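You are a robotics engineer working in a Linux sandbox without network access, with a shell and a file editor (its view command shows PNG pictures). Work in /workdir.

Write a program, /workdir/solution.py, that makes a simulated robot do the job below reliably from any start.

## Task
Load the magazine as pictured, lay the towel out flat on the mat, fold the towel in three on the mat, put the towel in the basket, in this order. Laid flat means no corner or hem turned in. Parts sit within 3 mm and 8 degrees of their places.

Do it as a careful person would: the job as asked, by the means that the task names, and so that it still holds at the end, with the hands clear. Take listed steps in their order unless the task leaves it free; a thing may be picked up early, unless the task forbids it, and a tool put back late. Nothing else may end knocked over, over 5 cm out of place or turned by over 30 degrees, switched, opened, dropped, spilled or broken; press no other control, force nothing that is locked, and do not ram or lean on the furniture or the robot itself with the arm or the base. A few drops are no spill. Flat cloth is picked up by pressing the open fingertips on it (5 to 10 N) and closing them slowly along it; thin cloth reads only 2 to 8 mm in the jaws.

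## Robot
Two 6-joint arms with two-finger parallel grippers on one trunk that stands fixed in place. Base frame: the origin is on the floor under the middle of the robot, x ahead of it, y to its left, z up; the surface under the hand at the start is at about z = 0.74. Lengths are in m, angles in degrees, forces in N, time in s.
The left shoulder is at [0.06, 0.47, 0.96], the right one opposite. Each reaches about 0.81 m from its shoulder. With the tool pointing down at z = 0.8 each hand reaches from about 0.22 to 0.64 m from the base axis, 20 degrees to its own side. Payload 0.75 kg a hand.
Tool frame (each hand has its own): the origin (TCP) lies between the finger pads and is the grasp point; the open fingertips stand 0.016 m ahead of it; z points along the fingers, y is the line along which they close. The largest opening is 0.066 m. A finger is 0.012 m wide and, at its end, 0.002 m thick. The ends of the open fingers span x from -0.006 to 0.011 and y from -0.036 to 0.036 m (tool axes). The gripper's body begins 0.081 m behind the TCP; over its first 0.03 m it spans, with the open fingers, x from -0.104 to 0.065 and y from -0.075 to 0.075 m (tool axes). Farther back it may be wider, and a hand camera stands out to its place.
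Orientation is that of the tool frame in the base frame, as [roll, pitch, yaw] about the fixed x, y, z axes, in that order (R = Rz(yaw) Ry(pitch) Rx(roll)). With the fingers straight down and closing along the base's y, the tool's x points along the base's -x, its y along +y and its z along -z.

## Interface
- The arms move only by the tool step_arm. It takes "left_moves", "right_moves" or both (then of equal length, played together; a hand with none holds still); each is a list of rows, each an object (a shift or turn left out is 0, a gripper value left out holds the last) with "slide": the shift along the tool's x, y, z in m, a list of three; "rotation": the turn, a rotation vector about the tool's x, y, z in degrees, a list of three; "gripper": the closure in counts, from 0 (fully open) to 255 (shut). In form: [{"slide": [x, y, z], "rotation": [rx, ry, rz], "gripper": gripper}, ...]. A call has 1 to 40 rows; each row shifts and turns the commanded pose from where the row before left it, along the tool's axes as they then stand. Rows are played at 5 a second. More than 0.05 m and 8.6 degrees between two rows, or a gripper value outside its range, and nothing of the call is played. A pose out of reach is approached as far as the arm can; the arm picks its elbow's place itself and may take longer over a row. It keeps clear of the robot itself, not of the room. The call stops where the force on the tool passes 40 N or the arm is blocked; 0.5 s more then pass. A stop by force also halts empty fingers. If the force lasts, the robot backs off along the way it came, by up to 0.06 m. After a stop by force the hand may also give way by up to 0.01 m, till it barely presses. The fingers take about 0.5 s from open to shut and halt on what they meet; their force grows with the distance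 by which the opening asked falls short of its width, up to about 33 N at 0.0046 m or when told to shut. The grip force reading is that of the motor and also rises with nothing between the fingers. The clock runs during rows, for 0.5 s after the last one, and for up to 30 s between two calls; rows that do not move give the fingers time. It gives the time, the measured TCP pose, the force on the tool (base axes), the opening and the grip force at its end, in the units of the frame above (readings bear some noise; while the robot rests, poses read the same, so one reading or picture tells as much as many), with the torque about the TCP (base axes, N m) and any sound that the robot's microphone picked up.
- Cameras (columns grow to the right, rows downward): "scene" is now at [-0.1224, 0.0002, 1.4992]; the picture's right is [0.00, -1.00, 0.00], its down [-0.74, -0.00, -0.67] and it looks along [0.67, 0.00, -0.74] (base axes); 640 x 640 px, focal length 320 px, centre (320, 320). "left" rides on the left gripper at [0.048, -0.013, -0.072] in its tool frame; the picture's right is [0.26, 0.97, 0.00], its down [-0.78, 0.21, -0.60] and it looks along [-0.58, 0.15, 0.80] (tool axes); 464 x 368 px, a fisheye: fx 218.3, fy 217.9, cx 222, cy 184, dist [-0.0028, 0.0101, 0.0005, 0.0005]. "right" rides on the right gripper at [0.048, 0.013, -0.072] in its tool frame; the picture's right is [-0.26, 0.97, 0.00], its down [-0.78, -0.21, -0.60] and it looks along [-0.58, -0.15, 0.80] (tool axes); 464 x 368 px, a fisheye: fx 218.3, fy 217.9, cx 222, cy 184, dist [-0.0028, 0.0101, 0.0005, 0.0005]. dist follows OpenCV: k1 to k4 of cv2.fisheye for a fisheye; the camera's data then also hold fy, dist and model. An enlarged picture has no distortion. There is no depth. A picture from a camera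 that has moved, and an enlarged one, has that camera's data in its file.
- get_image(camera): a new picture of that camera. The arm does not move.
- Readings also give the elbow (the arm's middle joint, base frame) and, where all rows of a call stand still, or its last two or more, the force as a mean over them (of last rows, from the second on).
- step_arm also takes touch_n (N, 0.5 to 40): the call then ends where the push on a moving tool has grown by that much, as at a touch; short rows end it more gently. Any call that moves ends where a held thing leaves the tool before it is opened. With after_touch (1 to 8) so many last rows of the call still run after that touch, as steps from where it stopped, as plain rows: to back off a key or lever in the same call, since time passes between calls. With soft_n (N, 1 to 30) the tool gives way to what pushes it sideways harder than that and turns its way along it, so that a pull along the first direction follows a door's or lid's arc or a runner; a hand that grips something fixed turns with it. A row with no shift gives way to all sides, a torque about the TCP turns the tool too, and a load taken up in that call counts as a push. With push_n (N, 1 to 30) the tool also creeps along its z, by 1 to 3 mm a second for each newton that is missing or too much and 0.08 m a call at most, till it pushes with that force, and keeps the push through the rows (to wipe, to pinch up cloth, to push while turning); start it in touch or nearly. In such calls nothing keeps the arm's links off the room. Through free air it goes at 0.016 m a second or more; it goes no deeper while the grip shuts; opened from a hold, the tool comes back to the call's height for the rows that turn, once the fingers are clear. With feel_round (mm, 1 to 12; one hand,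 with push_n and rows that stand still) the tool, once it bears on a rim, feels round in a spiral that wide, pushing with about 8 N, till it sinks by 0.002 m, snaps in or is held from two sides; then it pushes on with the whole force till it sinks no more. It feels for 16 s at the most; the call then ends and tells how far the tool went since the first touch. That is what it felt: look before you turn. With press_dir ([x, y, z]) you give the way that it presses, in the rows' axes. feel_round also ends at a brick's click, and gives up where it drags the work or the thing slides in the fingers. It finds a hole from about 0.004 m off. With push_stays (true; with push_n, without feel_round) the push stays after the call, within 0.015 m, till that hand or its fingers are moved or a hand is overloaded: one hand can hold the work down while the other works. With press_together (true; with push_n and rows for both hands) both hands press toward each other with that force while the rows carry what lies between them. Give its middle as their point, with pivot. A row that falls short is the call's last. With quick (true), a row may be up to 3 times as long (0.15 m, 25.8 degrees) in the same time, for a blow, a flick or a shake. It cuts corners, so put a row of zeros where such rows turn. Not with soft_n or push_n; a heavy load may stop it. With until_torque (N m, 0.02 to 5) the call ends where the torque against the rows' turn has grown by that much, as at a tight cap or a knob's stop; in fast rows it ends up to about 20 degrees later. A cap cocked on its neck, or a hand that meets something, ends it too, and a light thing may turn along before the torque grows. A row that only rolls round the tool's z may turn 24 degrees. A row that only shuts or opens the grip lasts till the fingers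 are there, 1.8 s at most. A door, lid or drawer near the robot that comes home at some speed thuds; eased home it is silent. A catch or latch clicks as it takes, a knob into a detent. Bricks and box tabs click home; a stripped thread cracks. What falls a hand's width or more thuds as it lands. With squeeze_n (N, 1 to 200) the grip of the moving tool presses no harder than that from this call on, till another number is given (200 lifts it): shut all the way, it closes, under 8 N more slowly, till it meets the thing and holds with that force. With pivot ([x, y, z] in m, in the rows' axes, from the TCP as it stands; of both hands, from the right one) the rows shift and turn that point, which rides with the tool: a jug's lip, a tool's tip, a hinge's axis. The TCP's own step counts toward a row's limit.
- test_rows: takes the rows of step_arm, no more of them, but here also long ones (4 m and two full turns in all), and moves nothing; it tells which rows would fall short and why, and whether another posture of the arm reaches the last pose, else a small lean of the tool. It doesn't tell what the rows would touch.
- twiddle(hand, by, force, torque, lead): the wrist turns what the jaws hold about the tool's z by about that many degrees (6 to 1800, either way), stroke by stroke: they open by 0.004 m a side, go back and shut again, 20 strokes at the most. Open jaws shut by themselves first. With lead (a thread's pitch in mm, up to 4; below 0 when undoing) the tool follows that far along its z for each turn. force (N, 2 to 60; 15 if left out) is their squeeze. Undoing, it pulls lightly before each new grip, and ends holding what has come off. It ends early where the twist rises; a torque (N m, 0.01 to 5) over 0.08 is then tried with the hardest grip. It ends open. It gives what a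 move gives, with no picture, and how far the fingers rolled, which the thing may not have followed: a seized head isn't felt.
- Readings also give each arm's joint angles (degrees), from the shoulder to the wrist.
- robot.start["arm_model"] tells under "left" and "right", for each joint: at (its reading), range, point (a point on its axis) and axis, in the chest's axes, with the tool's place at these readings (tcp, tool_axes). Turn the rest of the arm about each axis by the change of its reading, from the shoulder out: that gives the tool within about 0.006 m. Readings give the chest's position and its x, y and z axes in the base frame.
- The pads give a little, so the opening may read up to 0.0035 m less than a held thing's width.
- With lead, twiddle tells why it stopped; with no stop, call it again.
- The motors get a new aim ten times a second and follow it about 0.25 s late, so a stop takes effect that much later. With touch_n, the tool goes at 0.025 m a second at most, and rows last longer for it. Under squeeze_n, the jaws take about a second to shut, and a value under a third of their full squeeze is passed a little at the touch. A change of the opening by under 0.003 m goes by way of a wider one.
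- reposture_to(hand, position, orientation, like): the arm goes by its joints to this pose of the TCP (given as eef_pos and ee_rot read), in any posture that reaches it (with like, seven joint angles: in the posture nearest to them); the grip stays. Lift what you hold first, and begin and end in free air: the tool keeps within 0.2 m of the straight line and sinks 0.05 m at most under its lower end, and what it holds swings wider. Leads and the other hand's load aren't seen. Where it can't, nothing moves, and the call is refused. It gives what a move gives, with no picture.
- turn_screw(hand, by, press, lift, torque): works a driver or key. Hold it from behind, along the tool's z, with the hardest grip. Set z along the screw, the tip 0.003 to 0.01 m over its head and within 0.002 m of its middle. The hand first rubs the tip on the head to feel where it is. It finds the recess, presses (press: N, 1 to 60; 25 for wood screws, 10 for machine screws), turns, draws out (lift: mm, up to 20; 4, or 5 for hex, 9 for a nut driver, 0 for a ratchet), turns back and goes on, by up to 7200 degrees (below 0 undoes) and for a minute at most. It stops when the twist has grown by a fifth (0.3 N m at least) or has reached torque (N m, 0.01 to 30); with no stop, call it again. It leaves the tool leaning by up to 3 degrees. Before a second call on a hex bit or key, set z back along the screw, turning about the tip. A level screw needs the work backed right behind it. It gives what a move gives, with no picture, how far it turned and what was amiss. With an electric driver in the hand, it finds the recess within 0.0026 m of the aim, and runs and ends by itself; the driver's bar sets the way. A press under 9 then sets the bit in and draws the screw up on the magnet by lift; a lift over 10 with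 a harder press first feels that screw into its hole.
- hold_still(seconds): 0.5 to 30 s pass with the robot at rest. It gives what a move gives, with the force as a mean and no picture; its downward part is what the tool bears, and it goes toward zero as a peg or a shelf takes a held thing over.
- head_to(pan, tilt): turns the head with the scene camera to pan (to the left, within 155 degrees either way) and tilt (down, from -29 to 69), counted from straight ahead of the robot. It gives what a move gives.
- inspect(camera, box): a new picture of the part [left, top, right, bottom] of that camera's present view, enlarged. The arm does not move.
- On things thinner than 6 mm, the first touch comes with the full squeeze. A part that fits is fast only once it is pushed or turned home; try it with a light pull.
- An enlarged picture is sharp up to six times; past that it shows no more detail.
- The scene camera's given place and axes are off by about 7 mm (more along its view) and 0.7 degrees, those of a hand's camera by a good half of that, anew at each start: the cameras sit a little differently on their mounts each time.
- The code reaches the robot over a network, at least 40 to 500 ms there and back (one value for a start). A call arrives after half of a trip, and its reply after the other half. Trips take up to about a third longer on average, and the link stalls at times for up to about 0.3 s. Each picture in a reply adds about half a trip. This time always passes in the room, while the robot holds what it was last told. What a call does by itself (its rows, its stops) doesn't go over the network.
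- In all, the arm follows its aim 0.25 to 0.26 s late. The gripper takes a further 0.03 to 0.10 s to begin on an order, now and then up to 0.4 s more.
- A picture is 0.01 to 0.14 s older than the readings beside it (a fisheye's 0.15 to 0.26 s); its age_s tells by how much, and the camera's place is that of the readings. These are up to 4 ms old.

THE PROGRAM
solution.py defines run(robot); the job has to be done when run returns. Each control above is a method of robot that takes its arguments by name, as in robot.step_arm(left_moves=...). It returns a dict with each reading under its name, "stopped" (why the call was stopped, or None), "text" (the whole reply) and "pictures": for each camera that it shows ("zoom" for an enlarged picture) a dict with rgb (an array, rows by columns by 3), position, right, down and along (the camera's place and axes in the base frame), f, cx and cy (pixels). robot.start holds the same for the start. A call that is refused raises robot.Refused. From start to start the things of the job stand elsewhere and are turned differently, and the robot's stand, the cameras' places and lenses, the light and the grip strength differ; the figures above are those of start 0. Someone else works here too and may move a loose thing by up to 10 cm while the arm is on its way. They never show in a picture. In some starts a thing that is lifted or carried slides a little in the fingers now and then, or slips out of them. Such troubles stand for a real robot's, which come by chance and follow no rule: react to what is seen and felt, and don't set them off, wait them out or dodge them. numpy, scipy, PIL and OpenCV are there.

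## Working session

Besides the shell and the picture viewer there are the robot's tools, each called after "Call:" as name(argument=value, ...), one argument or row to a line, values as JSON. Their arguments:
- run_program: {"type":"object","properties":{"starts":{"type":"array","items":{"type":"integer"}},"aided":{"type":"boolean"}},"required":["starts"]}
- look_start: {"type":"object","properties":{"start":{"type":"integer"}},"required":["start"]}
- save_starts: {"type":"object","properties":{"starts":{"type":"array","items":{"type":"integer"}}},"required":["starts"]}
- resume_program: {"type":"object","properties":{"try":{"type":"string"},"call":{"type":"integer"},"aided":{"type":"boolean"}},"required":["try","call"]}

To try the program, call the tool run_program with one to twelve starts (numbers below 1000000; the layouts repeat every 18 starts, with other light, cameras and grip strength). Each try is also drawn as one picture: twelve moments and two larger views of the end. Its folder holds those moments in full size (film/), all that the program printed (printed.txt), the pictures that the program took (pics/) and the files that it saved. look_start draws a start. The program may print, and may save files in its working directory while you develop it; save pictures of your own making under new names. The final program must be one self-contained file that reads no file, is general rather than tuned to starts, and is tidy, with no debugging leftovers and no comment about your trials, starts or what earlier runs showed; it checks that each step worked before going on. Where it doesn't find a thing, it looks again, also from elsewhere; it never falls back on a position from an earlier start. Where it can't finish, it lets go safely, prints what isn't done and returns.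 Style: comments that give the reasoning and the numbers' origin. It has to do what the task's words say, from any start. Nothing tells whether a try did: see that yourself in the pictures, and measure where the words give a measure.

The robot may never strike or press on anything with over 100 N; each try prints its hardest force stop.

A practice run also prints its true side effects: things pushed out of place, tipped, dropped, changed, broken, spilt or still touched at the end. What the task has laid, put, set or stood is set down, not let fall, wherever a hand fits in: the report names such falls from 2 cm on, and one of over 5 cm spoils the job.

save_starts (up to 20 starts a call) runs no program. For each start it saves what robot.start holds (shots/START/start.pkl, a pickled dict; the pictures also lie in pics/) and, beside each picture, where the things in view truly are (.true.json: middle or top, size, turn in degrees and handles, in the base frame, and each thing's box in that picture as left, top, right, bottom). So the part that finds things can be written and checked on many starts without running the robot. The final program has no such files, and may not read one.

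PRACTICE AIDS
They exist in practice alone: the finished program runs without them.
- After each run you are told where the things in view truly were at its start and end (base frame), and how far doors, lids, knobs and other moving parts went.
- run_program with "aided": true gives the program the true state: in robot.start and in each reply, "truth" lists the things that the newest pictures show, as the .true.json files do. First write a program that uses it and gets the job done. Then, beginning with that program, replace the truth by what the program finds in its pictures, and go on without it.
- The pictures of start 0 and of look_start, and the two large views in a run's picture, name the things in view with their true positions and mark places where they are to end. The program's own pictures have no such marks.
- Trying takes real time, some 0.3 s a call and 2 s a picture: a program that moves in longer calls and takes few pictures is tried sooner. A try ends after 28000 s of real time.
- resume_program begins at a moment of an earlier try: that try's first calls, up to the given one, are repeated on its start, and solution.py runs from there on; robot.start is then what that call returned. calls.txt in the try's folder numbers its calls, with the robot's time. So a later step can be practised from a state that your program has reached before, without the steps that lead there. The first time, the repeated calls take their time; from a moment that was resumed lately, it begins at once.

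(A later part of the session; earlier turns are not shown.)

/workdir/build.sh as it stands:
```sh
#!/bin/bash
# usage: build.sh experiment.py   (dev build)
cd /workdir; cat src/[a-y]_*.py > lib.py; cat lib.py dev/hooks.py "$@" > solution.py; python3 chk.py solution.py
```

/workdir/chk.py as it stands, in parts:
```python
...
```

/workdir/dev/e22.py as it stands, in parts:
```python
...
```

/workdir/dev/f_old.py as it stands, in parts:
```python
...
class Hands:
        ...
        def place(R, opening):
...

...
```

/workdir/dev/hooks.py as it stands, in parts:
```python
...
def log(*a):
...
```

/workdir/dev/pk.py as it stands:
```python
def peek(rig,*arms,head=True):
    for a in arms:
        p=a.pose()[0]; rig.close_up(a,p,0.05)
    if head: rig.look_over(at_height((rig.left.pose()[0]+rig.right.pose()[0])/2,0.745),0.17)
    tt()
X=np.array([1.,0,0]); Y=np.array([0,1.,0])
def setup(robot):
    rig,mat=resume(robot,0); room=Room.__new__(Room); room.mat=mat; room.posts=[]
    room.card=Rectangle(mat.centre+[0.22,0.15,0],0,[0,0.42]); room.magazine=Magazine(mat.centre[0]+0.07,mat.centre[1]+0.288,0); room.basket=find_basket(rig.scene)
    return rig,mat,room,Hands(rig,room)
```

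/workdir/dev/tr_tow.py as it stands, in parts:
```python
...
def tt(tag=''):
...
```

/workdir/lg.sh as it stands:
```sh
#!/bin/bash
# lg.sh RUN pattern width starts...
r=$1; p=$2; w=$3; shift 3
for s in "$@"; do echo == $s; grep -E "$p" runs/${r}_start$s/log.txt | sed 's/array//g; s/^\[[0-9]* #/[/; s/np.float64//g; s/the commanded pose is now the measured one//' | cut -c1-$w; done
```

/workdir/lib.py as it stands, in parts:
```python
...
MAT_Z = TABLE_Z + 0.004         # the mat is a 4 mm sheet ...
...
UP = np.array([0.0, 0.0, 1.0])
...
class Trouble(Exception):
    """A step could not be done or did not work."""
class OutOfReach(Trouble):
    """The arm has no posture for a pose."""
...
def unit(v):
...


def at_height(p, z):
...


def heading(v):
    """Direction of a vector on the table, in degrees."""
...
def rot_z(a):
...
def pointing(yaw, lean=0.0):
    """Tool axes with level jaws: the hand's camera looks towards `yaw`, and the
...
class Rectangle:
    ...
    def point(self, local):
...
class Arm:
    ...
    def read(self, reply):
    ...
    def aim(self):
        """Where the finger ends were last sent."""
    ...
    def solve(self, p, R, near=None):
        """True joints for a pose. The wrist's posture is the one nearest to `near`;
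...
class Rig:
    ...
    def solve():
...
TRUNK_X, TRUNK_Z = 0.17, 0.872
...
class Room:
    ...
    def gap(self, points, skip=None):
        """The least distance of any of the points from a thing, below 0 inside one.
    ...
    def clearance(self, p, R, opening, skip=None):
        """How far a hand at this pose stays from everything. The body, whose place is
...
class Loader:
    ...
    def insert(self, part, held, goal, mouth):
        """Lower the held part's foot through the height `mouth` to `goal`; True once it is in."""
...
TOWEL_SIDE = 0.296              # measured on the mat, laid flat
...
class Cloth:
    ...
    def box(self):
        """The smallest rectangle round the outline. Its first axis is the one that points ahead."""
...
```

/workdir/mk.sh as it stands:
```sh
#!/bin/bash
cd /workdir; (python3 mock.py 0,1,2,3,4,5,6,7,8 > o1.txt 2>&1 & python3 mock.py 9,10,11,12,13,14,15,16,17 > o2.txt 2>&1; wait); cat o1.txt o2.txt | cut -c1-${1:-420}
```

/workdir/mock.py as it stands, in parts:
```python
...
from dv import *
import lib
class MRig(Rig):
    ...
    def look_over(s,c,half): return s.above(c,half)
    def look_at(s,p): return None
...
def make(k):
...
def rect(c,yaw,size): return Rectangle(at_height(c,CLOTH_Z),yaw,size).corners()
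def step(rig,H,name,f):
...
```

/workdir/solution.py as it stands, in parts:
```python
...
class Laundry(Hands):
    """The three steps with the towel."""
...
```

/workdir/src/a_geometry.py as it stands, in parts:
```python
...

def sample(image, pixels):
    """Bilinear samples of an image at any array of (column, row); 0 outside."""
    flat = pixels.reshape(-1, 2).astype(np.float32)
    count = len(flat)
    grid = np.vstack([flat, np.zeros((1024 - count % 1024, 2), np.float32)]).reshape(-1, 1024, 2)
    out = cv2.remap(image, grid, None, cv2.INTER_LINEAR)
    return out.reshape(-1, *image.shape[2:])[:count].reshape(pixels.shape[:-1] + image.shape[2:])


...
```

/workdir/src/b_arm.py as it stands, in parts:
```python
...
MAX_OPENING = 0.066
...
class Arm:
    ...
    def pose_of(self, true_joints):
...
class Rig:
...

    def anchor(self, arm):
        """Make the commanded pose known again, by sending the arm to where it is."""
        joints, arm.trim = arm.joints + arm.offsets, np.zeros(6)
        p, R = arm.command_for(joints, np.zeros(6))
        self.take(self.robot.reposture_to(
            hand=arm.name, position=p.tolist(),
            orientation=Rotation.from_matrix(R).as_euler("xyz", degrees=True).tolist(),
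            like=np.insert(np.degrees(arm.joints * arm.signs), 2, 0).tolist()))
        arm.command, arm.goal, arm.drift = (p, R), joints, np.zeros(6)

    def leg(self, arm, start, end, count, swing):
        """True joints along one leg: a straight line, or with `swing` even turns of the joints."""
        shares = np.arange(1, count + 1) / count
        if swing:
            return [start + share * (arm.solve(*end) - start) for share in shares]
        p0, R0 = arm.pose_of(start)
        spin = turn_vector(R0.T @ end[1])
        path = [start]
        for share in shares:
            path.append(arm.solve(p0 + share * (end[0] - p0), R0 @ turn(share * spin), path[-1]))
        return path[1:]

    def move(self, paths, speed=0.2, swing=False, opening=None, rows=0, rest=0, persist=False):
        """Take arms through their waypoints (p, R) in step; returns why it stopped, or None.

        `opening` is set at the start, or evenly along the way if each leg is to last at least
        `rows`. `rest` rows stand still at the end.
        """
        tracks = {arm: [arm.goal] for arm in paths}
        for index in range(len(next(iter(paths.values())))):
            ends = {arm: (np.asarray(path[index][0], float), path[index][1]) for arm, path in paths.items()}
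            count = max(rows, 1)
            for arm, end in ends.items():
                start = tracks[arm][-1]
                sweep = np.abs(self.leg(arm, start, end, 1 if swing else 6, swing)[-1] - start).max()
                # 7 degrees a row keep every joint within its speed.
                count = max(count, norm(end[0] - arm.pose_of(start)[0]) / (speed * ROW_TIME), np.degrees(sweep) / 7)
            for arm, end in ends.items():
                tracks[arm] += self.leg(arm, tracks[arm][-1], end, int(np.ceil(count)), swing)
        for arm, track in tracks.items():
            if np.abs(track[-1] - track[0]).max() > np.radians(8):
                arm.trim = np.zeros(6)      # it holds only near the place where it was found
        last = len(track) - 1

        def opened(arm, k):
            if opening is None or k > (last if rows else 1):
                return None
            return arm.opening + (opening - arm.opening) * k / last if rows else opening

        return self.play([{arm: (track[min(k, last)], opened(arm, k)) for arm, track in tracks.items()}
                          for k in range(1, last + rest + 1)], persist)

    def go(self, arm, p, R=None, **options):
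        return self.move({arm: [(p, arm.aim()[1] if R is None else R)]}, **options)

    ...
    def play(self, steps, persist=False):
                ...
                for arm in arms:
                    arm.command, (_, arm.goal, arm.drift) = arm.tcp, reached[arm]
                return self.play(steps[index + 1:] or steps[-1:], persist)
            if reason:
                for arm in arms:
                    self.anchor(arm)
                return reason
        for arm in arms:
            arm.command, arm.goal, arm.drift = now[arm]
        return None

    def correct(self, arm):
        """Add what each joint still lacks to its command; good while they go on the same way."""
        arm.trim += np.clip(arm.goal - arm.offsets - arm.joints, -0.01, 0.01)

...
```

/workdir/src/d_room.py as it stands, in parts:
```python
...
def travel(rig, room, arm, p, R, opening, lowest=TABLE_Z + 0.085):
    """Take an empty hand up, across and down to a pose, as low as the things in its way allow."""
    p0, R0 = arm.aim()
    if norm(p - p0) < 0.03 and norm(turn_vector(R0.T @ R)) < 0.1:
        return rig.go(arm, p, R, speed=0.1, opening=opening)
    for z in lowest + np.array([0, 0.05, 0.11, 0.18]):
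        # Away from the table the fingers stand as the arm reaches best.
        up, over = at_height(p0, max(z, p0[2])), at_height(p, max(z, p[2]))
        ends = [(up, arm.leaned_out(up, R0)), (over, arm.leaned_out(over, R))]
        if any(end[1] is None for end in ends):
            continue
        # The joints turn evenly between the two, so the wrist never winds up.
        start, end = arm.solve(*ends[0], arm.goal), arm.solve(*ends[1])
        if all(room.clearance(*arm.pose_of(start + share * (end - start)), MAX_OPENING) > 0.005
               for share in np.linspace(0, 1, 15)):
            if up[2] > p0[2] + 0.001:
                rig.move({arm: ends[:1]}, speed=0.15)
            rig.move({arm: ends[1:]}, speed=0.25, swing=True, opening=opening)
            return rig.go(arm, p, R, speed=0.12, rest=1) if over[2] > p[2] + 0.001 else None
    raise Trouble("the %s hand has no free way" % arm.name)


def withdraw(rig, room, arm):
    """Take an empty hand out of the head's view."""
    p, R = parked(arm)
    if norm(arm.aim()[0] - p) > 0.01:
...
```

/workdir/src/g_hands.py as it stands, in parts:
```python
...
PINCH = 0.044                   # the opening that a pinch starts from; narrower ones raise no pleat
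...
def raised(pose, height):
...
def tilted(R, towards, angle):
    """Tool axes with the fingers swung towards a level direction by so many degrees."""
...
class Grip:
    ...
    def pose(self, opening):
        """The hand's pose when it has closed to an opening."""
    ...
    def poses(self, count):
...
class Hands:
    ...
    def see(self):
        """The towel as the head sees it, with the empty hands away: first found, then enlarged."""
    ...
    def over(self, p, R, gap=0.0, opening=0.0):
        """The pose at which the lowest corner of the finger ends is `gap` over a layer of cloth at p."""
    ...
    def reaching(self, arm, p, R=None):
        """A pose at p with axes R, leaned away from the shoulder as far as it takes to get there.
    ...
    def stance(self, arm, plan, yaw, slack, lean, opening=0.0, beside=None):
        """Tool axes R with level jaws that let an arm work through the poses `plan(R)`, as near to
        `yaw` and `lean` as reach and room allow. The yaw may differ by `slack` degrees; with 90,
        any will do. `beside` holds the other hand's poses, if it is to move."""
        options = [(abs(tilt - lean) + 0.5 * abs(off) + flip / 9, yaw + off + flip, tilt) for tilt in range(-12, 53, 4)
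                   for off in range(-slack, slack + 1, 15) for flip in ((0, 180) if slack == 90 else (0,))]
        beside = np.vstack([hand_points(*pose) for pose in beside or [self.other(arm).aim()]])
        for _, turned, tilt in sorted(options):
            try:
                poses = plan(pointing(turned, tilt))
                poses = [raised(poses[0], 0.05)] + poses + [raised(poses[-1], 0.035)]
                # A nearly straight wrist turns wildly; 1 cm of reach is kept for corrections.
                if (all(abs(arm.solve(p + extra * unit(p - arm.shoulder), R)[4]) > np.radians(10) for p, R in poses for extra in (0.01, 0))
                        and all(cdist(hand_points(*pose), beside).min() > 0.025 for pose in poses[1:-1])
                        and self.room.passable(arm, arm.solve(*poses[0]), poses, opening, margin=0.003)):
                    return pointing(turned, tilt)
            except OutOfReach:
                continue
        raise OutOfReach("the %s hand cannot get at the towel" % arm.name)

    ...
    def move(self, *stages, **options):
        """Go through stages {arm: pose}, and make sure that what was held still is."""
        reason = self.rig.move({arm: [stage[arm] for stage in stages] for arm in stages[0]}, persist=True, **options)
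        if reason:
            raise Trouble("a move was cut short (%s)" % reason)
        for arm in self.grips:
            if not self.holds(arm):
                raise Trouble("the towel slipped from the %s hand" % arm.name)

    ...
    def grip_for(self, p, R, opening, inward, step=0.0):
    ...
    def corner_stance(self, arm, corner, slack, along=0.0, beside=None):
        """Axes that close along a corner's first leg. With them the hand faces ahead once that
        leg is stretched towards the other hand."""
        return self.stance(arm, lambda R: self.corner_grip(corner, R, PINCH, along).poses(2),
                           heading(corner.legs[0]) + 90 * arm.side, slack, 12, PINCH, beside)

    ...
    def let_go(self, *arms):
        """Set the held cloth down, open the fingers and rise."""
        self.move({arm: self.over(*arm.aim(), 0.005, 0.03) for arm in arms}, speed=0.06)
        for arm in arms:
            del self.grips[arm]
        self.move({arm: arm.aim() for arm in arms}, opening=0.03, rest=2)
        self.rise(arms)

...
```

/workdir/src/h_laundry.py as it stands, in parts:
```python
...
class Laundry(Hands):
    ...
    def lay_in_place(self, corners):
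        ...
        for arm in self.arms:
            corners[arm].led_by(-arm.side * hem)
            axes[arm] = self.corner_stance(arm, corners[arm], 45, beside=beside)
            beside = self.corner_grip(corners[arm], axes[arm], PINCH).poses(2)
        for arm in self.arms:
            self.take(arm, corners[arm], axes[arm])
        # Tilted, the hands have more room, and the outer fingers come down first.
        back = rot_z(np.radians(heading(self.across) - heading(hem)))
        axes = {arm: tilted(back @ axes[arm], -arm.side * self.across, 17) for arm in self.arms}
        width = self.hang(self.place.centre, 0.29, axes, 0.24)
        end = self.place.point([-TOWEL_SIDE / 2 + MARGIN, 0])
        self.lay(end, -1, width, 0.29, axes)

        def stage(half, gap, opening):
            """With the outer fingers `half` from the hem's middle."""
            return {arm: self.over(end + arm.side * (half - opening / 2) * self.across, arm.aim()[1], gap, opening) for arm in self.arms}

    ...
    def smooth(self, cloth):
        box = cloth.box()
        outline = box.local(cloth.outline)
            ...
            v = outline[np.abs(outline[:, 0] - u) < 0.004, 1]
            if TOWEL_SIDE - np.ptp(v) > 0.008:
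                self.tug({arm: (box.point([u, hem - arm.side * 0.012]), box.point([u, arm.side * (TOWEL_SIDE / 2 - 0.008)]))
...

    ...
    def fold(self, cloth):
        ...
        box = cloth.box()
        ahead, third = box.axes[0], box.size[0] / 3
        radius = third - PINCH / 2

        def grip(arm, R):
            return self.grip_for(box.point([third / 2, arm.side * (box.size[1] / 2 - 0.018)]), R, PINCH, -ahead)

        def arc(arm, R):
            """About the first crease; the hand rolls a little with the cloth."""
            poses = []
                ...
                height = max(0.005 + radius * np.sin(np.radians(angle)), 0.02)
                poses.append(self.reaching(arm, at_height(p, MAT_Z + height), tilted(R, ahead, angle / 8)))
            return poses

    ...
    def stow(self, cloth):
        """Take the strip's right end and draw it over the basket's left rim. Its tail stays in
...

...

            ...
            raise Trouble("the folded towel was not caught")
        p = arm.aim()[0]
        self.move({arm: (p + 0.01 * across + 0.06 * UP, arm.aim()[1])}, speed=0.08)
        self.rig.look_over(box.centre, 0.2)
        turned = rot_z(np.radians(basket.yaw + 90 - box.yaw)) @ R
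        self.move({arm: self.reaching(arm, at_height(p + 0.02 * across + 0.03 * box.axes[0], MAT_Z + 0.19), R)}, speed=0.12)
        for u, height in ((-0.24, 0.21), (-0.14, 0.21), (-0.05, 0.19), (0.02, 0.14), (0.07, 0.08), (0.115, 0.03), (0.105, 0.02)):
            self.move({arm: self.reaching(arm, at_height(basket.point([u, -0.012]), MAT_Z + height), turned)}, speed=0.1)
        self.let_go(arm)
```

```bash
cd /workdir && python3 - <<'E'
s=open('src/h_laundry.py').read()
a=s.index('        p = arm.aim()[0]\n        self.move({arm: (p + 0.01 * across')
s=s[:a]+'''        p = arm.aim()[0]
        self.move({arm: (p + 0.01 * across + 0.06 * UP, arm.aim()[1])}, speed=0.08)
        self.rig.look_over(box.centre, 0.2)
        along, turned = basket.axes[0], rot_z(np.radians(basket.yaw + 90 - box.yaw)) @ R

        def stage(u, v, height, tilt):
            return {arm: self.reaching(arm, at_height(basket.point([u, v]), MAT_Z + height), tilted(turned, along, tilt))}

        self.move({arm: self.reaching(arm, at_height(p + 0.05 * across, MAT_Z + 0.2), R)},
                  {arm: self.reaching(arm, at_height(p + 0.05 * across + 0.04 * box.axes[0], MAT_Z + 0.34), tilted(R, -across, 30))},
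                  stage(-0.16, -0.02, 0.34, 30), speed=0.12, rest=4)
        for x in ((-0.16,-0.02,0.34,30),(-0.16, -0.02, 0.28, 30), (-0.09, 0, 0.245, 15), (-0.03, 0, 0.195, 0), (0.03, -0.005, 0.135, 0), (0.08, -0.01, 0.07, 0), (0.115, -0.01, 0.03, 0), (0.105, -0.01, 0.02, 0)):
            self.move(stage(*x), speed=0.1); self.rig.look_at([arm.pose()[0]+[0,0.2,0.05],at_height(arm.pose()[0]-[0.1,0.1,0],0.74),at_height(arm.pose()[0]+[-0.1,0.2,0],0.74)]); tt()
        self.let_go(arm)
'''
s=s.replace('''        axes = {arm: tilted(back @ axes[arm], -arm.side * self.across, 17) for arm in self.arms}''','''        axes = {arm: tilted(back @ pointing(heading(axes[arm][:, 1]) - 90), -arm.side * self.across, 14) for arm in self.arms}''')
open('src/h_laundry.py','w').write(s)
s=open('src/g_hands.py').read()
s=s.replace("slack, 12, PINCH, beside)","slack, 4, PINCH, beside)")
open('src/g_hands.py','w').write(s)
E
sed -i 's/Hands(rig,room)/Laundry(rig,room)/' mkstate.py dev/st.py
cat > dev/e21.py <<'E'
def main(robot):
    rig,mat,room,H=setup(robot); H.stow(H.see()); H.see()
E
./build.sh dev/st.py dev/tr_tow.py dev/pk.py dev/e21.py; sed -i 's/^import lib$/import lib; lib.tt=lambda *a:None/' mock.py;  ./mk.sh 330
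```

```text
0 [ 0.52  -0.025] open 102/1 place 71/1 smooth 69/1 fold 37/1 stow 48/0 []
1 [ 0.42  -0.025] open 115/1 place 71/1 smooth 70/1 fold 37/2 stow 29/0 ["stow: the right arm cannot hold the towel there ['stow', 'stage', 'reaching']"]
2 [ 0.47  -0.175] open 104/1 place 72/1 smooth 72/1 fold 39/1 stow 19/0 ["stow: a joint of the right arm is at its end ['stow', 'pinch', 'press']"]
3 [ 0.47  -0.075] open 105/1 place 70/1 smooth 69/1 fold 37/1 stow 50/1 []
4 [0.52  0.025] open 99/1 place 71/1 smooth 69/1 fold 38/1 stow 29/0 ["stow: the right arm cannot hold the towel there ['stow', 'stage', 'reaching']"]
5 [ 0.42  -0.125] open 105/1 place 73/1 smooth 72/1 fold 38/2 stow 50/1 []
6 [ 0.42  -0.125] open 102/1 place 73/1 smooth 72/1 fold 38/2 stow 50/1 []
7 [ 0.42  -0.025] open 110/1 place 71/1 smooth 70/1 fold 37/2 stow 49/0 []
8 [ 0.42  -0.125] open 102/1 place 73/1 smooth 72/1 fold 38/2 stow 51/0 []
9 [ 0.47  -0.025] open 113/1 place 70/1 smooth 70/1 fold 37/1 stow 30/0 ["stow: the right arm cannot hold the towel there ['stow', 'stage', 'reaching']"]
10 [ 0.42  -0.025] open 114/1 place 71/1 smooth 70/1 fold 37/2 stow 49/1 []
11 [ 0.42  -0.025] open 114/1 place 71/1 smooth 70/1 fold 37/2 stow 48/1 []
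12 [ 0.57  -0.075] open 102/1 place 71/1 smooth 52/1 fold 12/0 stow 38/0 ["fold: the left hand cannot get at the towel ['fold', 'stance']", "smooth: the left hand cannot get at the towel ['smooth', 'tug', 'fingertips']"]
13 [ 0.42  -0.125] open 102/1 place 73/1 smooth 72/1 fold 38/2 stow 51/1 []
14 [ 0.42  -0.125] open 100/1 place 73/1 smooth 72/1 fold 38/2 stow 32/0 ["stow: the right arm cannot hold the towel there ['stow', 'stage', 'reaching']"]
15 [ 0.52  -0.025] open 99/1 place 71/1 smooth 69/1 fold 37/1 stow 49/0 []
16 [ 0.47  -0.075] open 98/1 place 71/1 smooth 69/1 fold 37/1 stow 50/0 ['hit r let_go -5']
17 [ 0.42  -0.125] open 105/1 place 73/1 smooth 72/1 fold 38/2 stow 51/1 []
```

Call:
resume_program(
  try="024_start0",
  call=277,
  aided=true,
)

```text
start 0: the program ran to its end; ended at 552 s after 6 calls; force stops 0; side effects: none; picture: runs/030_start0/film.png
truly, at the start (base frame, m): plain weld tip middle [0.448, 0.213, 0.751], turned 18.0 degrees; plain weld tip middle [0.493, 0.367, 0.751], turned -99.0 degrees; plain weld tip middle [0.407, 0.33, 0.751], turned 72.0 degrees; plain weld tip middle [0.455, 0.5, 0.751], turned 86.0 degrees; plain weld tip middle [0.417, 0.292, 0.751], turned 19.0 degrees; coated weld tip middle [0.507, 0.185, 0.751], turned -117.0 degrees; coated weld tip middle [0.344, 0.35, 0.751], turned -109.0 degrees; coated weld tip middle [0.396, 0.485, 0.751], turned -16.0 degrees; coated weld tip middle [0.432, 0.372, 0.751], turned 55.0 degrees; coated weld tip middle [0.478, 0.319, 0.751], turned 169.0 degrees; magazine cover middle [0.62, 0.415, 0.75], turned 9.0 degrees; towel middle [0.464, -0.33, 0.759], its own corners [[0.489, -0.303, 0.741], [0.511, -0.411, 0.741], [0.496, -0.441, 0.748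], [0.361, -0.245, 0.741]], 35% lying open; mat top [0.52, -0.025, 0.744], turned -90.0 degrees; basket top [0.672, -0.422, 0.744], turned -93.0 degrees
truly, at the end (base frame, m): plain weld tip middle [0.448, 0.213, 0.751], turned 18.0 degrees; plain weld tip middle [0.493, 0.367, 0.751], turned -99.0 degrees; plain weld tip middle [0.407, 0.33, 0.751], turned 72.0 degrees; plain weld tip middle [0.455, 0.5, 0.751], turned 86.0 degrees; plain weld tip middle [0.417, 0.292, 0.751], turned 19.0 degrees; coated weld tip middle [0.507, 0.185, 0.751], turned -117.0 degrees; coated weld tip middle [0.344, 0.35, 0.751], turned -109.0 degrees; coated weld tip middle [0.396, 0.485, 0.751], turned -16.0 degrees; coated weld tip middle [0.432, 0.372, 0.751], turned 55.0 degrees; coated weld tip middle [0.478, 0.319, 0.751], turned 169.0 degrees; magazine cover middle [0.62, 0.415, 0.75], turned 9.0 degrees; towel middle [0.422, -0.031, 0.75], its own corners [[0.471, 0.114, 0.758], [0.373, 0.117, 0.748], [0.378, -0.179, 0.748], [0.46, -0.176, 0.768]], 36% lying open; mat top [0.52, -0.025, 0.744], turned -90.0 degrees; basket top [0.672, -0.422, 0.744], turned -93.0 degrees; basket middle [0.672, -0.422, 0.76], turned -93.0 degrees
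EXC AttributeError("'Hands' object has no attribute 'stow'") []
wall 9
```

```bash
cd /workdir && ./lg.sh 030 "." 160 0 && python3 sh.py 030 0 6 300 main 3
```

```text
== 0
Traceback (most recent call last):
  File "solution.py", line 2056, in run
    try: main(robot)
         ~~~~^^^^^^^
  File "solution.py", line 2120, in main
    rig,mat,room,H=setup(robot); H.stow(H.see()); H.see()
                                 ^^^^^^
AttributeError: 'Hands' object has no attribute 'stow'Traceback (most recent call last):
  File "/workdir/sh.py", line 14, in <module>
    sheet(ims,cols=cols,w=w)
    ~~~~~^^^^^^^^^^^^^^^^^^^
  File "/workdir/dv.py", line 20, in sheet
    h=max(i.shape[0] for i in T); W=np.zeros((h*((len(T)+cols-1)//cols),w*cols,3),np.uint8)
ValueError: max() iterable argument is empty
```

```bash
cd /workdir && sed -i 's/Hands(rig,room)/Laundry(rig,room)/' dev/pk.py && ./build.sh dev/st.py dev/tr_tow.py dev/pk.py dev/e21.py; grep -c "Laundry(rig,room)" solution.py
```

```text
1
```

Call:
resume_program(
  try="024_start0",
  call=277,
  aided=true,
)

```text
start 0: the program ran to its end; ended at 631 s after 43 calls; force stops 0; side effects: none; picture: runs/031_start0/film.png
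truly, at the start (base frame, m): plain weld tip middle [0.448, 0.213, 0.751], turned 18.0 degrees; plain weld tip middle [0.493, 0.367, 0.751], turned -99.0 degrees; plain weld tip middle [0.407, 0.33, 0.751], turned 72.0 degrees; plain weld tip middle [0.455, 0.5, 0.751], turned 86.0 degrees; plain weld tip middle [0.417, 0.292, 0.751], turned 19.0 degrees; coated weld tip middle [0.507, 0.185, 0.751], turned -117.0 degrees; coated weld tip middle [0.344, 0.35, 0.751], turned -109.0 degrees; coated weld tip middle [0.396, 0.485, 0.751], turned -16.0 degrees; coated weld tip middle [0.432, 0.372, 0.751], turned 55.0 degrees; coated weld tip middle [0.478, 0.319, 0.751], turned 169.0 degrees; magazine cover middle [0.62, 0.415, 0.75], turned 9.0 degrees; towel middle [0.464, -0.33, 0.759], its own corners [[0.489, -0.303, 0.741], [0.511, -0.411, 0.741], [0.496, -0.441, 0.748], [0.361, -0.245, 0.741]], 35% lying open; mat top [0.52, -0.025, 0.744], turned -90.0 degrees; basket top [0.672, -0.422, 0.744], turned -93.0 degrees
truly, at the end (base frame, m): plain weld tip middle [0.448, 0.213, 0.751], turned 18.0 degrees; plain weld tip middle [0.493, 0.367, 0.751], turned -99.0 degrees; plain weld tip middle [0.407, 0.33, 0.751], turned 72.0 degrees; plain weld tip middle [0.455, 0.5, 0.751], turned 86.0 degrees; plain weld tip middle [0.417, 0.292, 0.751], turned 19.0 degrees; coated weld tip middle [0.507, 0.185, 0.751], turned -117.0 degrees; coated weld tip middle [0.344, 0.35, 0.751], turned -109.0 degrees; coated weld tip middle [0.396, 0.485, 0.751], turned -16.0 degrees; coated weld tip middle [0.432, 0.372, 0.751], turned 55.0 degrees; coated weld tip middle [0.478, 0.319, 0.751], turned 169.0 degrees; magazine cover middle [0.62, 0.415, 0.75], turned 9.0 degrees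; towel middle [0.686, -0.438, 0.75], its own corners [[0.74, -0.297, 0.748], [0.694, -0.346, 0.745], [0.638, -0.551, 0.748], [0.694, -0.524, 0.794]], 32% lying open; mat top [0.52, -0.025, 0.744], turned -90.0 degrees; basket top [0.672, -0.422, 0.744], turned -93.0 degrees
wall 281
```

```bash
cd /workdir && ./lg.sh 031 "." 160 0 && python3 sh.py 031 0 6 300 main 3
```

```text
== 0
[6 v3]  truth [[471, 117, 14], [373, 120, 4], [378, -176, 4], [460, -173, 24]] 0.36
[6 v3] see area 0.40 box [430.1 -28.9] [123.3 300.3] 1 (378,-175) 93° 229/106 d-0.03 | (373,118) 96° 109/112 d0.02 | (480,118) 92° 4/112 d0.16 | (478,-177) 103°
[12 v4] press [('r', (-0.4), (3.7), (10.2))]
[14 v4] pinch right at [ 425.2 -153.2] close 91 lean 15 open 64 -> 8.4
[19 v6]  truth [[712, -191, 104], [678, -297, 78], [624, -282, 304], [661, -242, 372]] 0.07
[21 v7]  truth [[703, -193, 43], [675, -301, 20], [619, -280, 249], [663, -239, 311]] 0.07
[23 v8]  truth [[750, -280, 1], [694, -342, 1], [642, -346, 217], [693, -310, 276]] 0.08
[25 v9]  truth [[748, -295, 4], [695, -341, 1], [641, -401, 171], [700, -374, 226]] 0.14
[27 v10]  truth [[748, -297, 5], [695, -341, 1], [639, -464, 112], [702, -436, 163]] 0.22
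[29 v11]  truth [[748, -296, 5], [695, -341, 1], [637, -514, 52], [701, -483, 100]] 0.27
[31 v12]  truth [[741, -294, 4], [695, -342, 1], [640, -551, 13], [705, -521, 62]] 0.31
[33 v13]  truth [[741, -294, 4], [695, -343, 1], [641, -542, 3], [703, -511, 52]] 0.3
[40 v15]  truth [[740, -294, 4], [694, -343, 1], [638, -548, 4], [694, -521, 50]] 0.32
[40 v15] see area 0.31 box [ 701.  -433.9] [126.3 290.3] -1 (694,-572) 37° 26/37 d1.09 | (701,-563) 28° 39/26 d1.31 | (667,-573) 108° 62/45 d0.37 | (637,-502) 1
```

View /workdir/m.png

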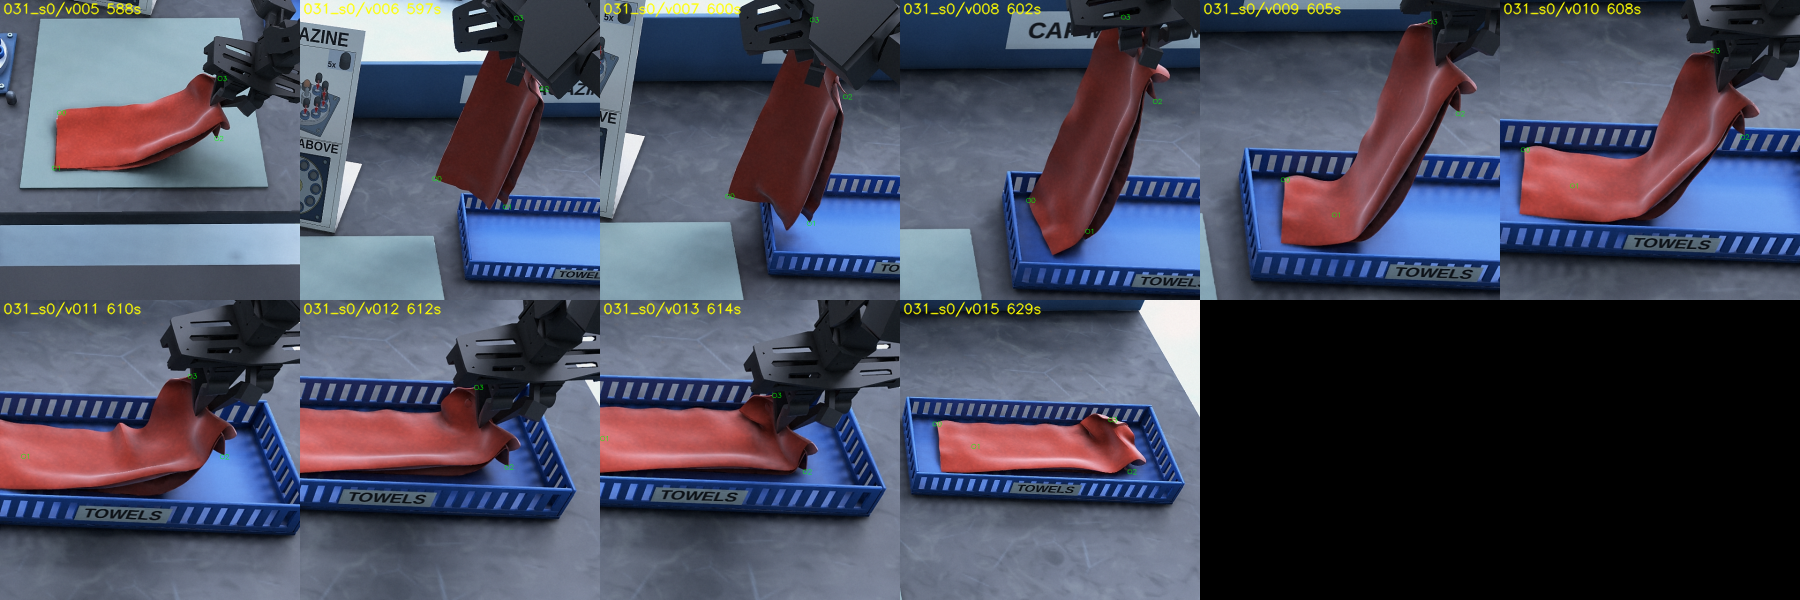

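```bash
cd /workdir && python3 - <<'E'
s=open('src/h_laundry.py').read()
a=s.index('        along, turned = basket.axes[0]')
s=s[:a]+'''        turned = rot_z(np.radians(basket.yaw + 90 - box.yaw)) @ R

        def stage(u, height):
            return {arm: self.reaching(arm, at_height(basket.point([u, -0.012]), MAT_Z + height), turned)}

        for first in np.arange(-0.24, -0.07, 0.01):
            tail = basket.point([first - 0.08, 0.06]) + 0.05 * UP
            if self.room.gap(tail[None]) > 0.01 or first > -0.17:
                try:
                    stages = [stage(first, 0.34), stage(first, 0.275), stage(0.4 * first, 0.225)]
                    break
                except OutOfReach:
                    continue
        else:
            raise OutOfReach("the basket is too far away")
        log('first',first)
        self.move({arm: self.reaching(arm, at_height(p + 0.05 * across, MAT_Z + 0.2), R)},
                  {arm: self.reaching(arm, at_height(p + 0.05 * across + 0.04 * box.axes[0], MAT_Z + 0.34), R)}, stages[0], speed=0.12, rest=4)
        self.move(*stages[1:], stage(0.02, 0.15), stage(0.08, 0.075), stage(0.122, 0.03), stage(0.112, 0.025), speed=0.1)
        self.let_go(arm)
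'''
open('src/h_laundry.py','w').write(s)
s=open('src/g_hands.py').read()
s=s.replace('''        self.move({arm: self.over(*arm.aim(), 0.005, 0.03) for arm in arms}, speed=0.06)
''','''        poses = {arm: [self.over(*arm.aim(), gap, 0.03) for gap in np.arange(0.005, 0.04, 0.004)] for arm in arms}
        self.move({arm: next((pose for pose in poses[arm] if self.room.clearance(*pose, 0.03) > 0.002), arm.aim()) for arm in arms}, speed=0.06)
''')
s=s.replace("for p, R in poses for extra in (0.01, 0))","for p, R in poses for extra in (0.01, -0.01))")
s=s.replace("poses = [raised(poses[0], 0.05)] + poses + [raised(poses[-1], 0.035)]","poses = [raised(poses[0], 0.05)] + poses + [raised(poses[-1], 0.035)]")
open('src/g_hands.py','w').write(s)
E
./build.sh dev/tr_tow.py dev/e22.py >/dev/null; sed -i 's/lib.tt=lambda/lib.log=lib.tt=lambda/' mock.py; cat > t21.py <<'E'
from mock import *
rig,H,g=make(12); arm=H.left; box=H.place
p=box.point([0.296/6,0.13])
for yaw in (-90,-75,-60,-45):
  for lean in (24,32,40,48):
    R=pointing(yaw,lean); G=H.grip_for(p,R,PINCH,-H.ahead); o=[]
    for q,Q in [raised(G.pose(PINCH),0.05)]+G.poses(2):
        try: o.append('%d/%d'%(np.degrees(arm.solve(q+0.01*unit(q-arm.shoulder),Q)[4]),1e3*H.room.clearance(q,Q,PINCH)))
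        except OutOfReach as e: o.append(str(e)[-5:])
    print(yaw,lean,o,end=' | ')
  print()
print(np.degrees(arm.limits).round())
E
python3 t21.py; python3 mock.py 1,2,4,9,14,16 | cut -c1-300
```

```text
-90 24 ['short', 'short', 'short'] | -90 32 ['short', 'short', 'short'] | -90 40 ['short', 'short', 's end'] | -90 48 ['s end', 'short', 's end'] | 
-75 24 ['short', 'short', 'short'] | -75 32 ['s end', 's end', '51/14'] | -75 40 ['51/34', '48/-6', '43/9'] | -75 48 ['45/20', '42/-13', '39/0'] | 
-60 24 ['short', 'short', 's end'] | -60 32 ['49/52', '44/18', '41/18'] | -60 40 ['36/40', '32/9', '29/9'] | -60 48 ['28/28', '25/0', '22/0'] | 
-45 24 ['63/53', 's end', 's end'] | -45 32 ['42/52', '37/18', '36/21'] | -45 40 ['26/48', '22/9', '20/13'] | -45 48 ['14/43', '10/0', '8/8'] | 
[[-175.  175.]
 [-104.   70.]
 [  23.  178.]
 [-175.  175.]
 [-105.  126.]
 [-175.  175.]]
1 [ 0.42  -0.025] open 115/1 place 71/1 smooth 70/1 fold 37/2 stow 43/1 []
2 [ 0.47  -0.175] open 104/1 place 72/1 smooth 72/1 fold 39/1 stow 19/0 ["stow: a joint of the right arm is at its end ['stow', 'pinch', 'press']"]
4 [0.52  0.025] open 99/1 place 71/1 smooth 69/1 fold 38/1 stow 43/0 []
9 [ 0.47  -0.025] open 113/1 place 70/1 smooth 70/1 fold 37/1 stow 44/1 []
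14 [ 0.42  -0.125] open 100/1 place 73/1 smooth 72/1 fold 38/2 stow 45/1 []
16 [ 0.47  -0.075] open 98/1 place 71/1 smooth 69/1 fold 37/1 stow 43/0 []
```

```bash
cd /workdir && python3 - <<'E'
s=open('src/a_geometry.py').read()
s=s.replace('''def sample(image''','''def yaw_of(R):
    """The yaw of tool axes that `pointing` has made."""
    return heading(R[:, 1]) - 90


def sample(image''')
open('src/a_geometry.py','w').write(s)
s=open('src/h_laundry.py').read()
s=s.replace("pointing(heading(axes[arm][:, 1]) - 90)","pointing(yaw_of(axes[arm]))")
s=s.replace("tilted(R, ahead, angle / 8)","tilted(pointing(yaw_of(R), 8), ahead, angle / 9)")
open('src/h_laundry.py','w').write(s)
E
./build.sh dev/tr_tow.py dev/e22.py >/dev/null; cat > t21.py <<'E'
from mock import *
rig,H,g=make(2); arm=H.right
h0=H.hover
def hv(a,pose,o): h0(a,pose,o); print(np.degrees(a.goal).round(),np.degrees(a.solve(*pose)).round(),np.degrees(a.solve(*raised(pose,0.05))).round())
H.hover=hv
rig.poly=rect(H.place.point([-0.095,0]),1,[.115,.296]); print(step(rig,H,'stow',lambda:H.stow(H.see())),rig.notes)
E
python3 t21.py; python3 mock.py 12 | cut -c1-300
```

```text
[  40.    7.  145. -104.   13.  142.] [ 40.  19. 145.  41. -20.  -1.] [ 40.   7. 145.  76. -13. -38.]
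stow 10/0 ["stow: a joint of the right arm is at its end ['stow', 'pinch', 'press']"]
12 [ 0.57  -0.075] open 102/1 place 71/1 smooth 52/1 fold 37/1 stow 41/0 ["smooth: the left hand cannot get at the towel ['smooth', 'tug', 'fingertips']"]
```

```bash
cd /workdir && python3 - <<'E'
s=open('src/b_arm.py').read()
s=s.replace('''    def anchor(self, arm):
        """Make the commanded pose known again, by sending the arm to where it is."""
        joints, arm.trim = arm.joints + arm.offsets, np.zeros(6)
''','''    def anchor(self, arm, joints=None):
        """Make the commanded pose known again, by sending the arm to where it is, or to true joints."""
        joints, arm.trim = arm.joints + arm.offsets if joints is None else joints, np.zeros(6)
''').replace("like=np.insert(np.degrees(arm.joints * arm.signs), 2, 0).tolist()))","like=np.insert(np.degrees((joints - arm.offsets) * arm.signs), 2, 0).tolist()))")
s=s.replace("ends = {arm: (np.asarray(path[index][0], float), path[index][1]) for arm, path in paths.items()}","ends = {arm: path[index] for arm, path in paths.items()}")
s=s.replace('''        """True joints along one leg: a straight line, or with `swing` even turns of the joints."""''','''        """True joints along one leg: a straight line, or with `swing` even turns of the joints.
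        A swing's end may name, third, the joints whose posture it is to have."""''')
s=s.replace("return self.move({arm: [(p, arm.aim()[1] if R is None else R)]}, **options)","return self.move({arm: [(np.asarray(p, float), arm.aim()[1] if R is None else R)]}, **options)")
s=s.replace('''            arm.command, arm.goal, arm.drift = now[arm]
        return None''','''            arm.command, arm.goal, arm.drift = now[arm]
            # Past a straight wrist the robot may have chosen another posture.
            if np.abs(arm.joints + arm.offsets - arm.goal).max() > np.radians(15):
                log('POSTURE',arm.name,np.degrees(arm.goal).round(),np.degrees(arm.joints).round())
                arm.goal = arm.joints + arm.offsets
        return None''')
open('src/b_arm.py','w').write(s)
s=open('src/d_room.py').read()
a=s.index("        if any(end[1] is None for end in ends):"); b=s.index('    raise Trouble("the %s hand has no free way"')
s=s[:a]+'''        if any(end[1] is None for end in ends):
            continue
        # The joints turn evenly between the two, into the posture that leads down to the pose.
        try:
            start, end = arm.solve(*ends[0], arm.goal), rig.leg(arm, arm.solve(p, R), ends[1], 8, False)[-1]
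        except OutOfReach:
            continue
        if all(room.clearance(*arm.pose_of(start + share * (end - start)), MAX_OPENING) > 0.005
               for share in np.linspace(0, 1, 15)):
            if up[2] > p0[2] + 0.001:
                rig.move({arm: [(*ends[0], arm.goal)]}, speed=0.15, swing=np.abs(start - arm.goal).max() > 1)
            rig.move({arm: [(*ends[1], end)]}, speed=0.25, swing=True, opening=opening)
            if np.abs(arm.goal - end).max() > np.radians(15):
                rig.anchor(arm, end)
            return rig.go(arm, p, R, speed=0.12, rest=1) if over[2] > p[2] + 0.001 else None
'''+s[b:]
open('src/d_room.py','w').write(s)
s=open('src/h_laundry.py').read()
s=s.replace('''            if TOWEL_SIDE - np.ptp(v) > 0.008:''','''            if TOWEL_SIDE - np.ptp(v) > 0.008 and box.point([u,0])[0]<0.63:''')
open('src/h_laundry.py','w').write(s)
E
./build.sh dev/tr_tow.py dev/e22.py >/dev/null; ./mk.sh 260 | grep -v '\[\]$'
```

```text
1 [ 0.42  -0.025] open 115/1 place 71/1 smooth 70/1 fold 12/2 stow 34/0 ["fold: the left hand cannot get at the towel ['fold', 'stance']"]
2 [ 0.47  -0.175] open 104/1 place 72/1 smooth 72/1 fold 12/0 stow 36/0 ["fold: the right hand cannot get at the towel ['fold', 'stance']", 'sing r hover', 'sing r stow', "stow: a joint of the right arm is at its end ['stow', 'move', 'move']"]
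5 [ 0.42  -0.125] open 105/1 place 73/1 smooth 72/1 fold 12/1 stow 35/0 ["fold: the left hand cannot get at the towel ['fold', 'stance']"]
6 [ 0.42  -0.125] open 102/1 place 73/1 smooth 72/1 fold 12/1 stow 35/0 ["fold: the left hand cannot get at the towel ['fold', 'stance']"]
7 [ 0.42  -0.025] open 110/1 place 71/1 smooth 70/1 fold 12/2 stow 34/0 ["fold: the left hand cannot get at the towel ['fold', 'stance']"]
8 [ 0.42  -0.125] open 102/1 place 73/1 smooth 72/1 fold 12/1 stow 36/0 ["fold: the left hand cannot get at the towel ['fold', 'stance']"]
10 [ 0.42  -0.025] open 114/1 place 71/1 smooth 70/1 fold 12/2 stow 34/0 ["fold: the left hand cannot get at the towel ['fold', 'stance']"]
11 [ 0.42  -0.025] open 114/1 place 71/1 smooth 70/1 fold 12/2 stow 33/0 ["fold: the left hand cannot get at the towel ['fold', 'stance']"]
13 [ 0.42  -0.125] open 102/1 place 73/1 smooth 72/1 fold 12/1 stow 36/0 ["fold: the left hand cannot get at the towel ['fold', 'stance']"]
14 [ 0.42  -0.125] open 100/1 place 73/1 smooth 72/1 fold 12/1 stow 36/0 ["fold: the left hand cannot get at the towel ['fold', 'stance']"]
17 [ 0.42  -0.125] open 105/1 place 73/1 smooth 72/1 fold 12/1 stow 35/0 ["fold: the left hand cannot get at the towel ['fold', 'stance']"]
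```

```bash
cd /workdir && python3 - <<'E'
s=open('src/g_hands.py').read()
s=s.replace('''        reason = self.rig.move({arm: [stage[arm] for stage in stages] for arm in stages[0]}, persist=True, **options)
''','''        paths = {arm: [stage[arm] for stage in stages] for arm in stages[0]}
        try:
            reason = self.rig.move(paths, persist=True, **options)
        except OutOfReach:          # a straight line would wind the wrist up
            reason = self.rig.move(paths, persist=True, **{**options, "swing": True})
''')
open('src/g_hands.py','w').write(s)
s=open('src/h_laundry.py').read()
s=s.replace("tilted(pointing(yaw_of(R), 8), ahead, angle / 9)","tilted(pointing(yaw_of(R), 4), ahead, roll * angle / 180)")
s=s.replace('''        radius = third - PINCH / 2
''','''        radius = third - PINCH / 2
        # The hand rolls with the cloth by 25 degrees, or less where the trunk is in its way.
        roll = np.clip(450 * (box.centre[0] - box.size[0] / 2 - TRUNK_X - 0.09), 0, 25)
''').replace('''"""About the first crease; the hand rolls a little with the cloth."""''','''"""About the first crease."""''')
s=s.replace("stages[0], speed=0.12, rest=4)\n        self.move(*stages[1:], stage(0.02","stages[0], speed=0.12, swing=True, rest=4)\n        self.move(*stages[1:], stage(0.02")
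open('src/h_laundry.py','w').write(s)
E
./build.sh dev/tr_tow.py dev/e22.py >/dev/null; ./mk.sh 260 | grep -v '\[\]$'
```

```text
2 [ 0.47  -0.175] open 104/1 place 72/1 smooth 72/1 fold 38/1 stow 46/1 ['sing r hover']
```

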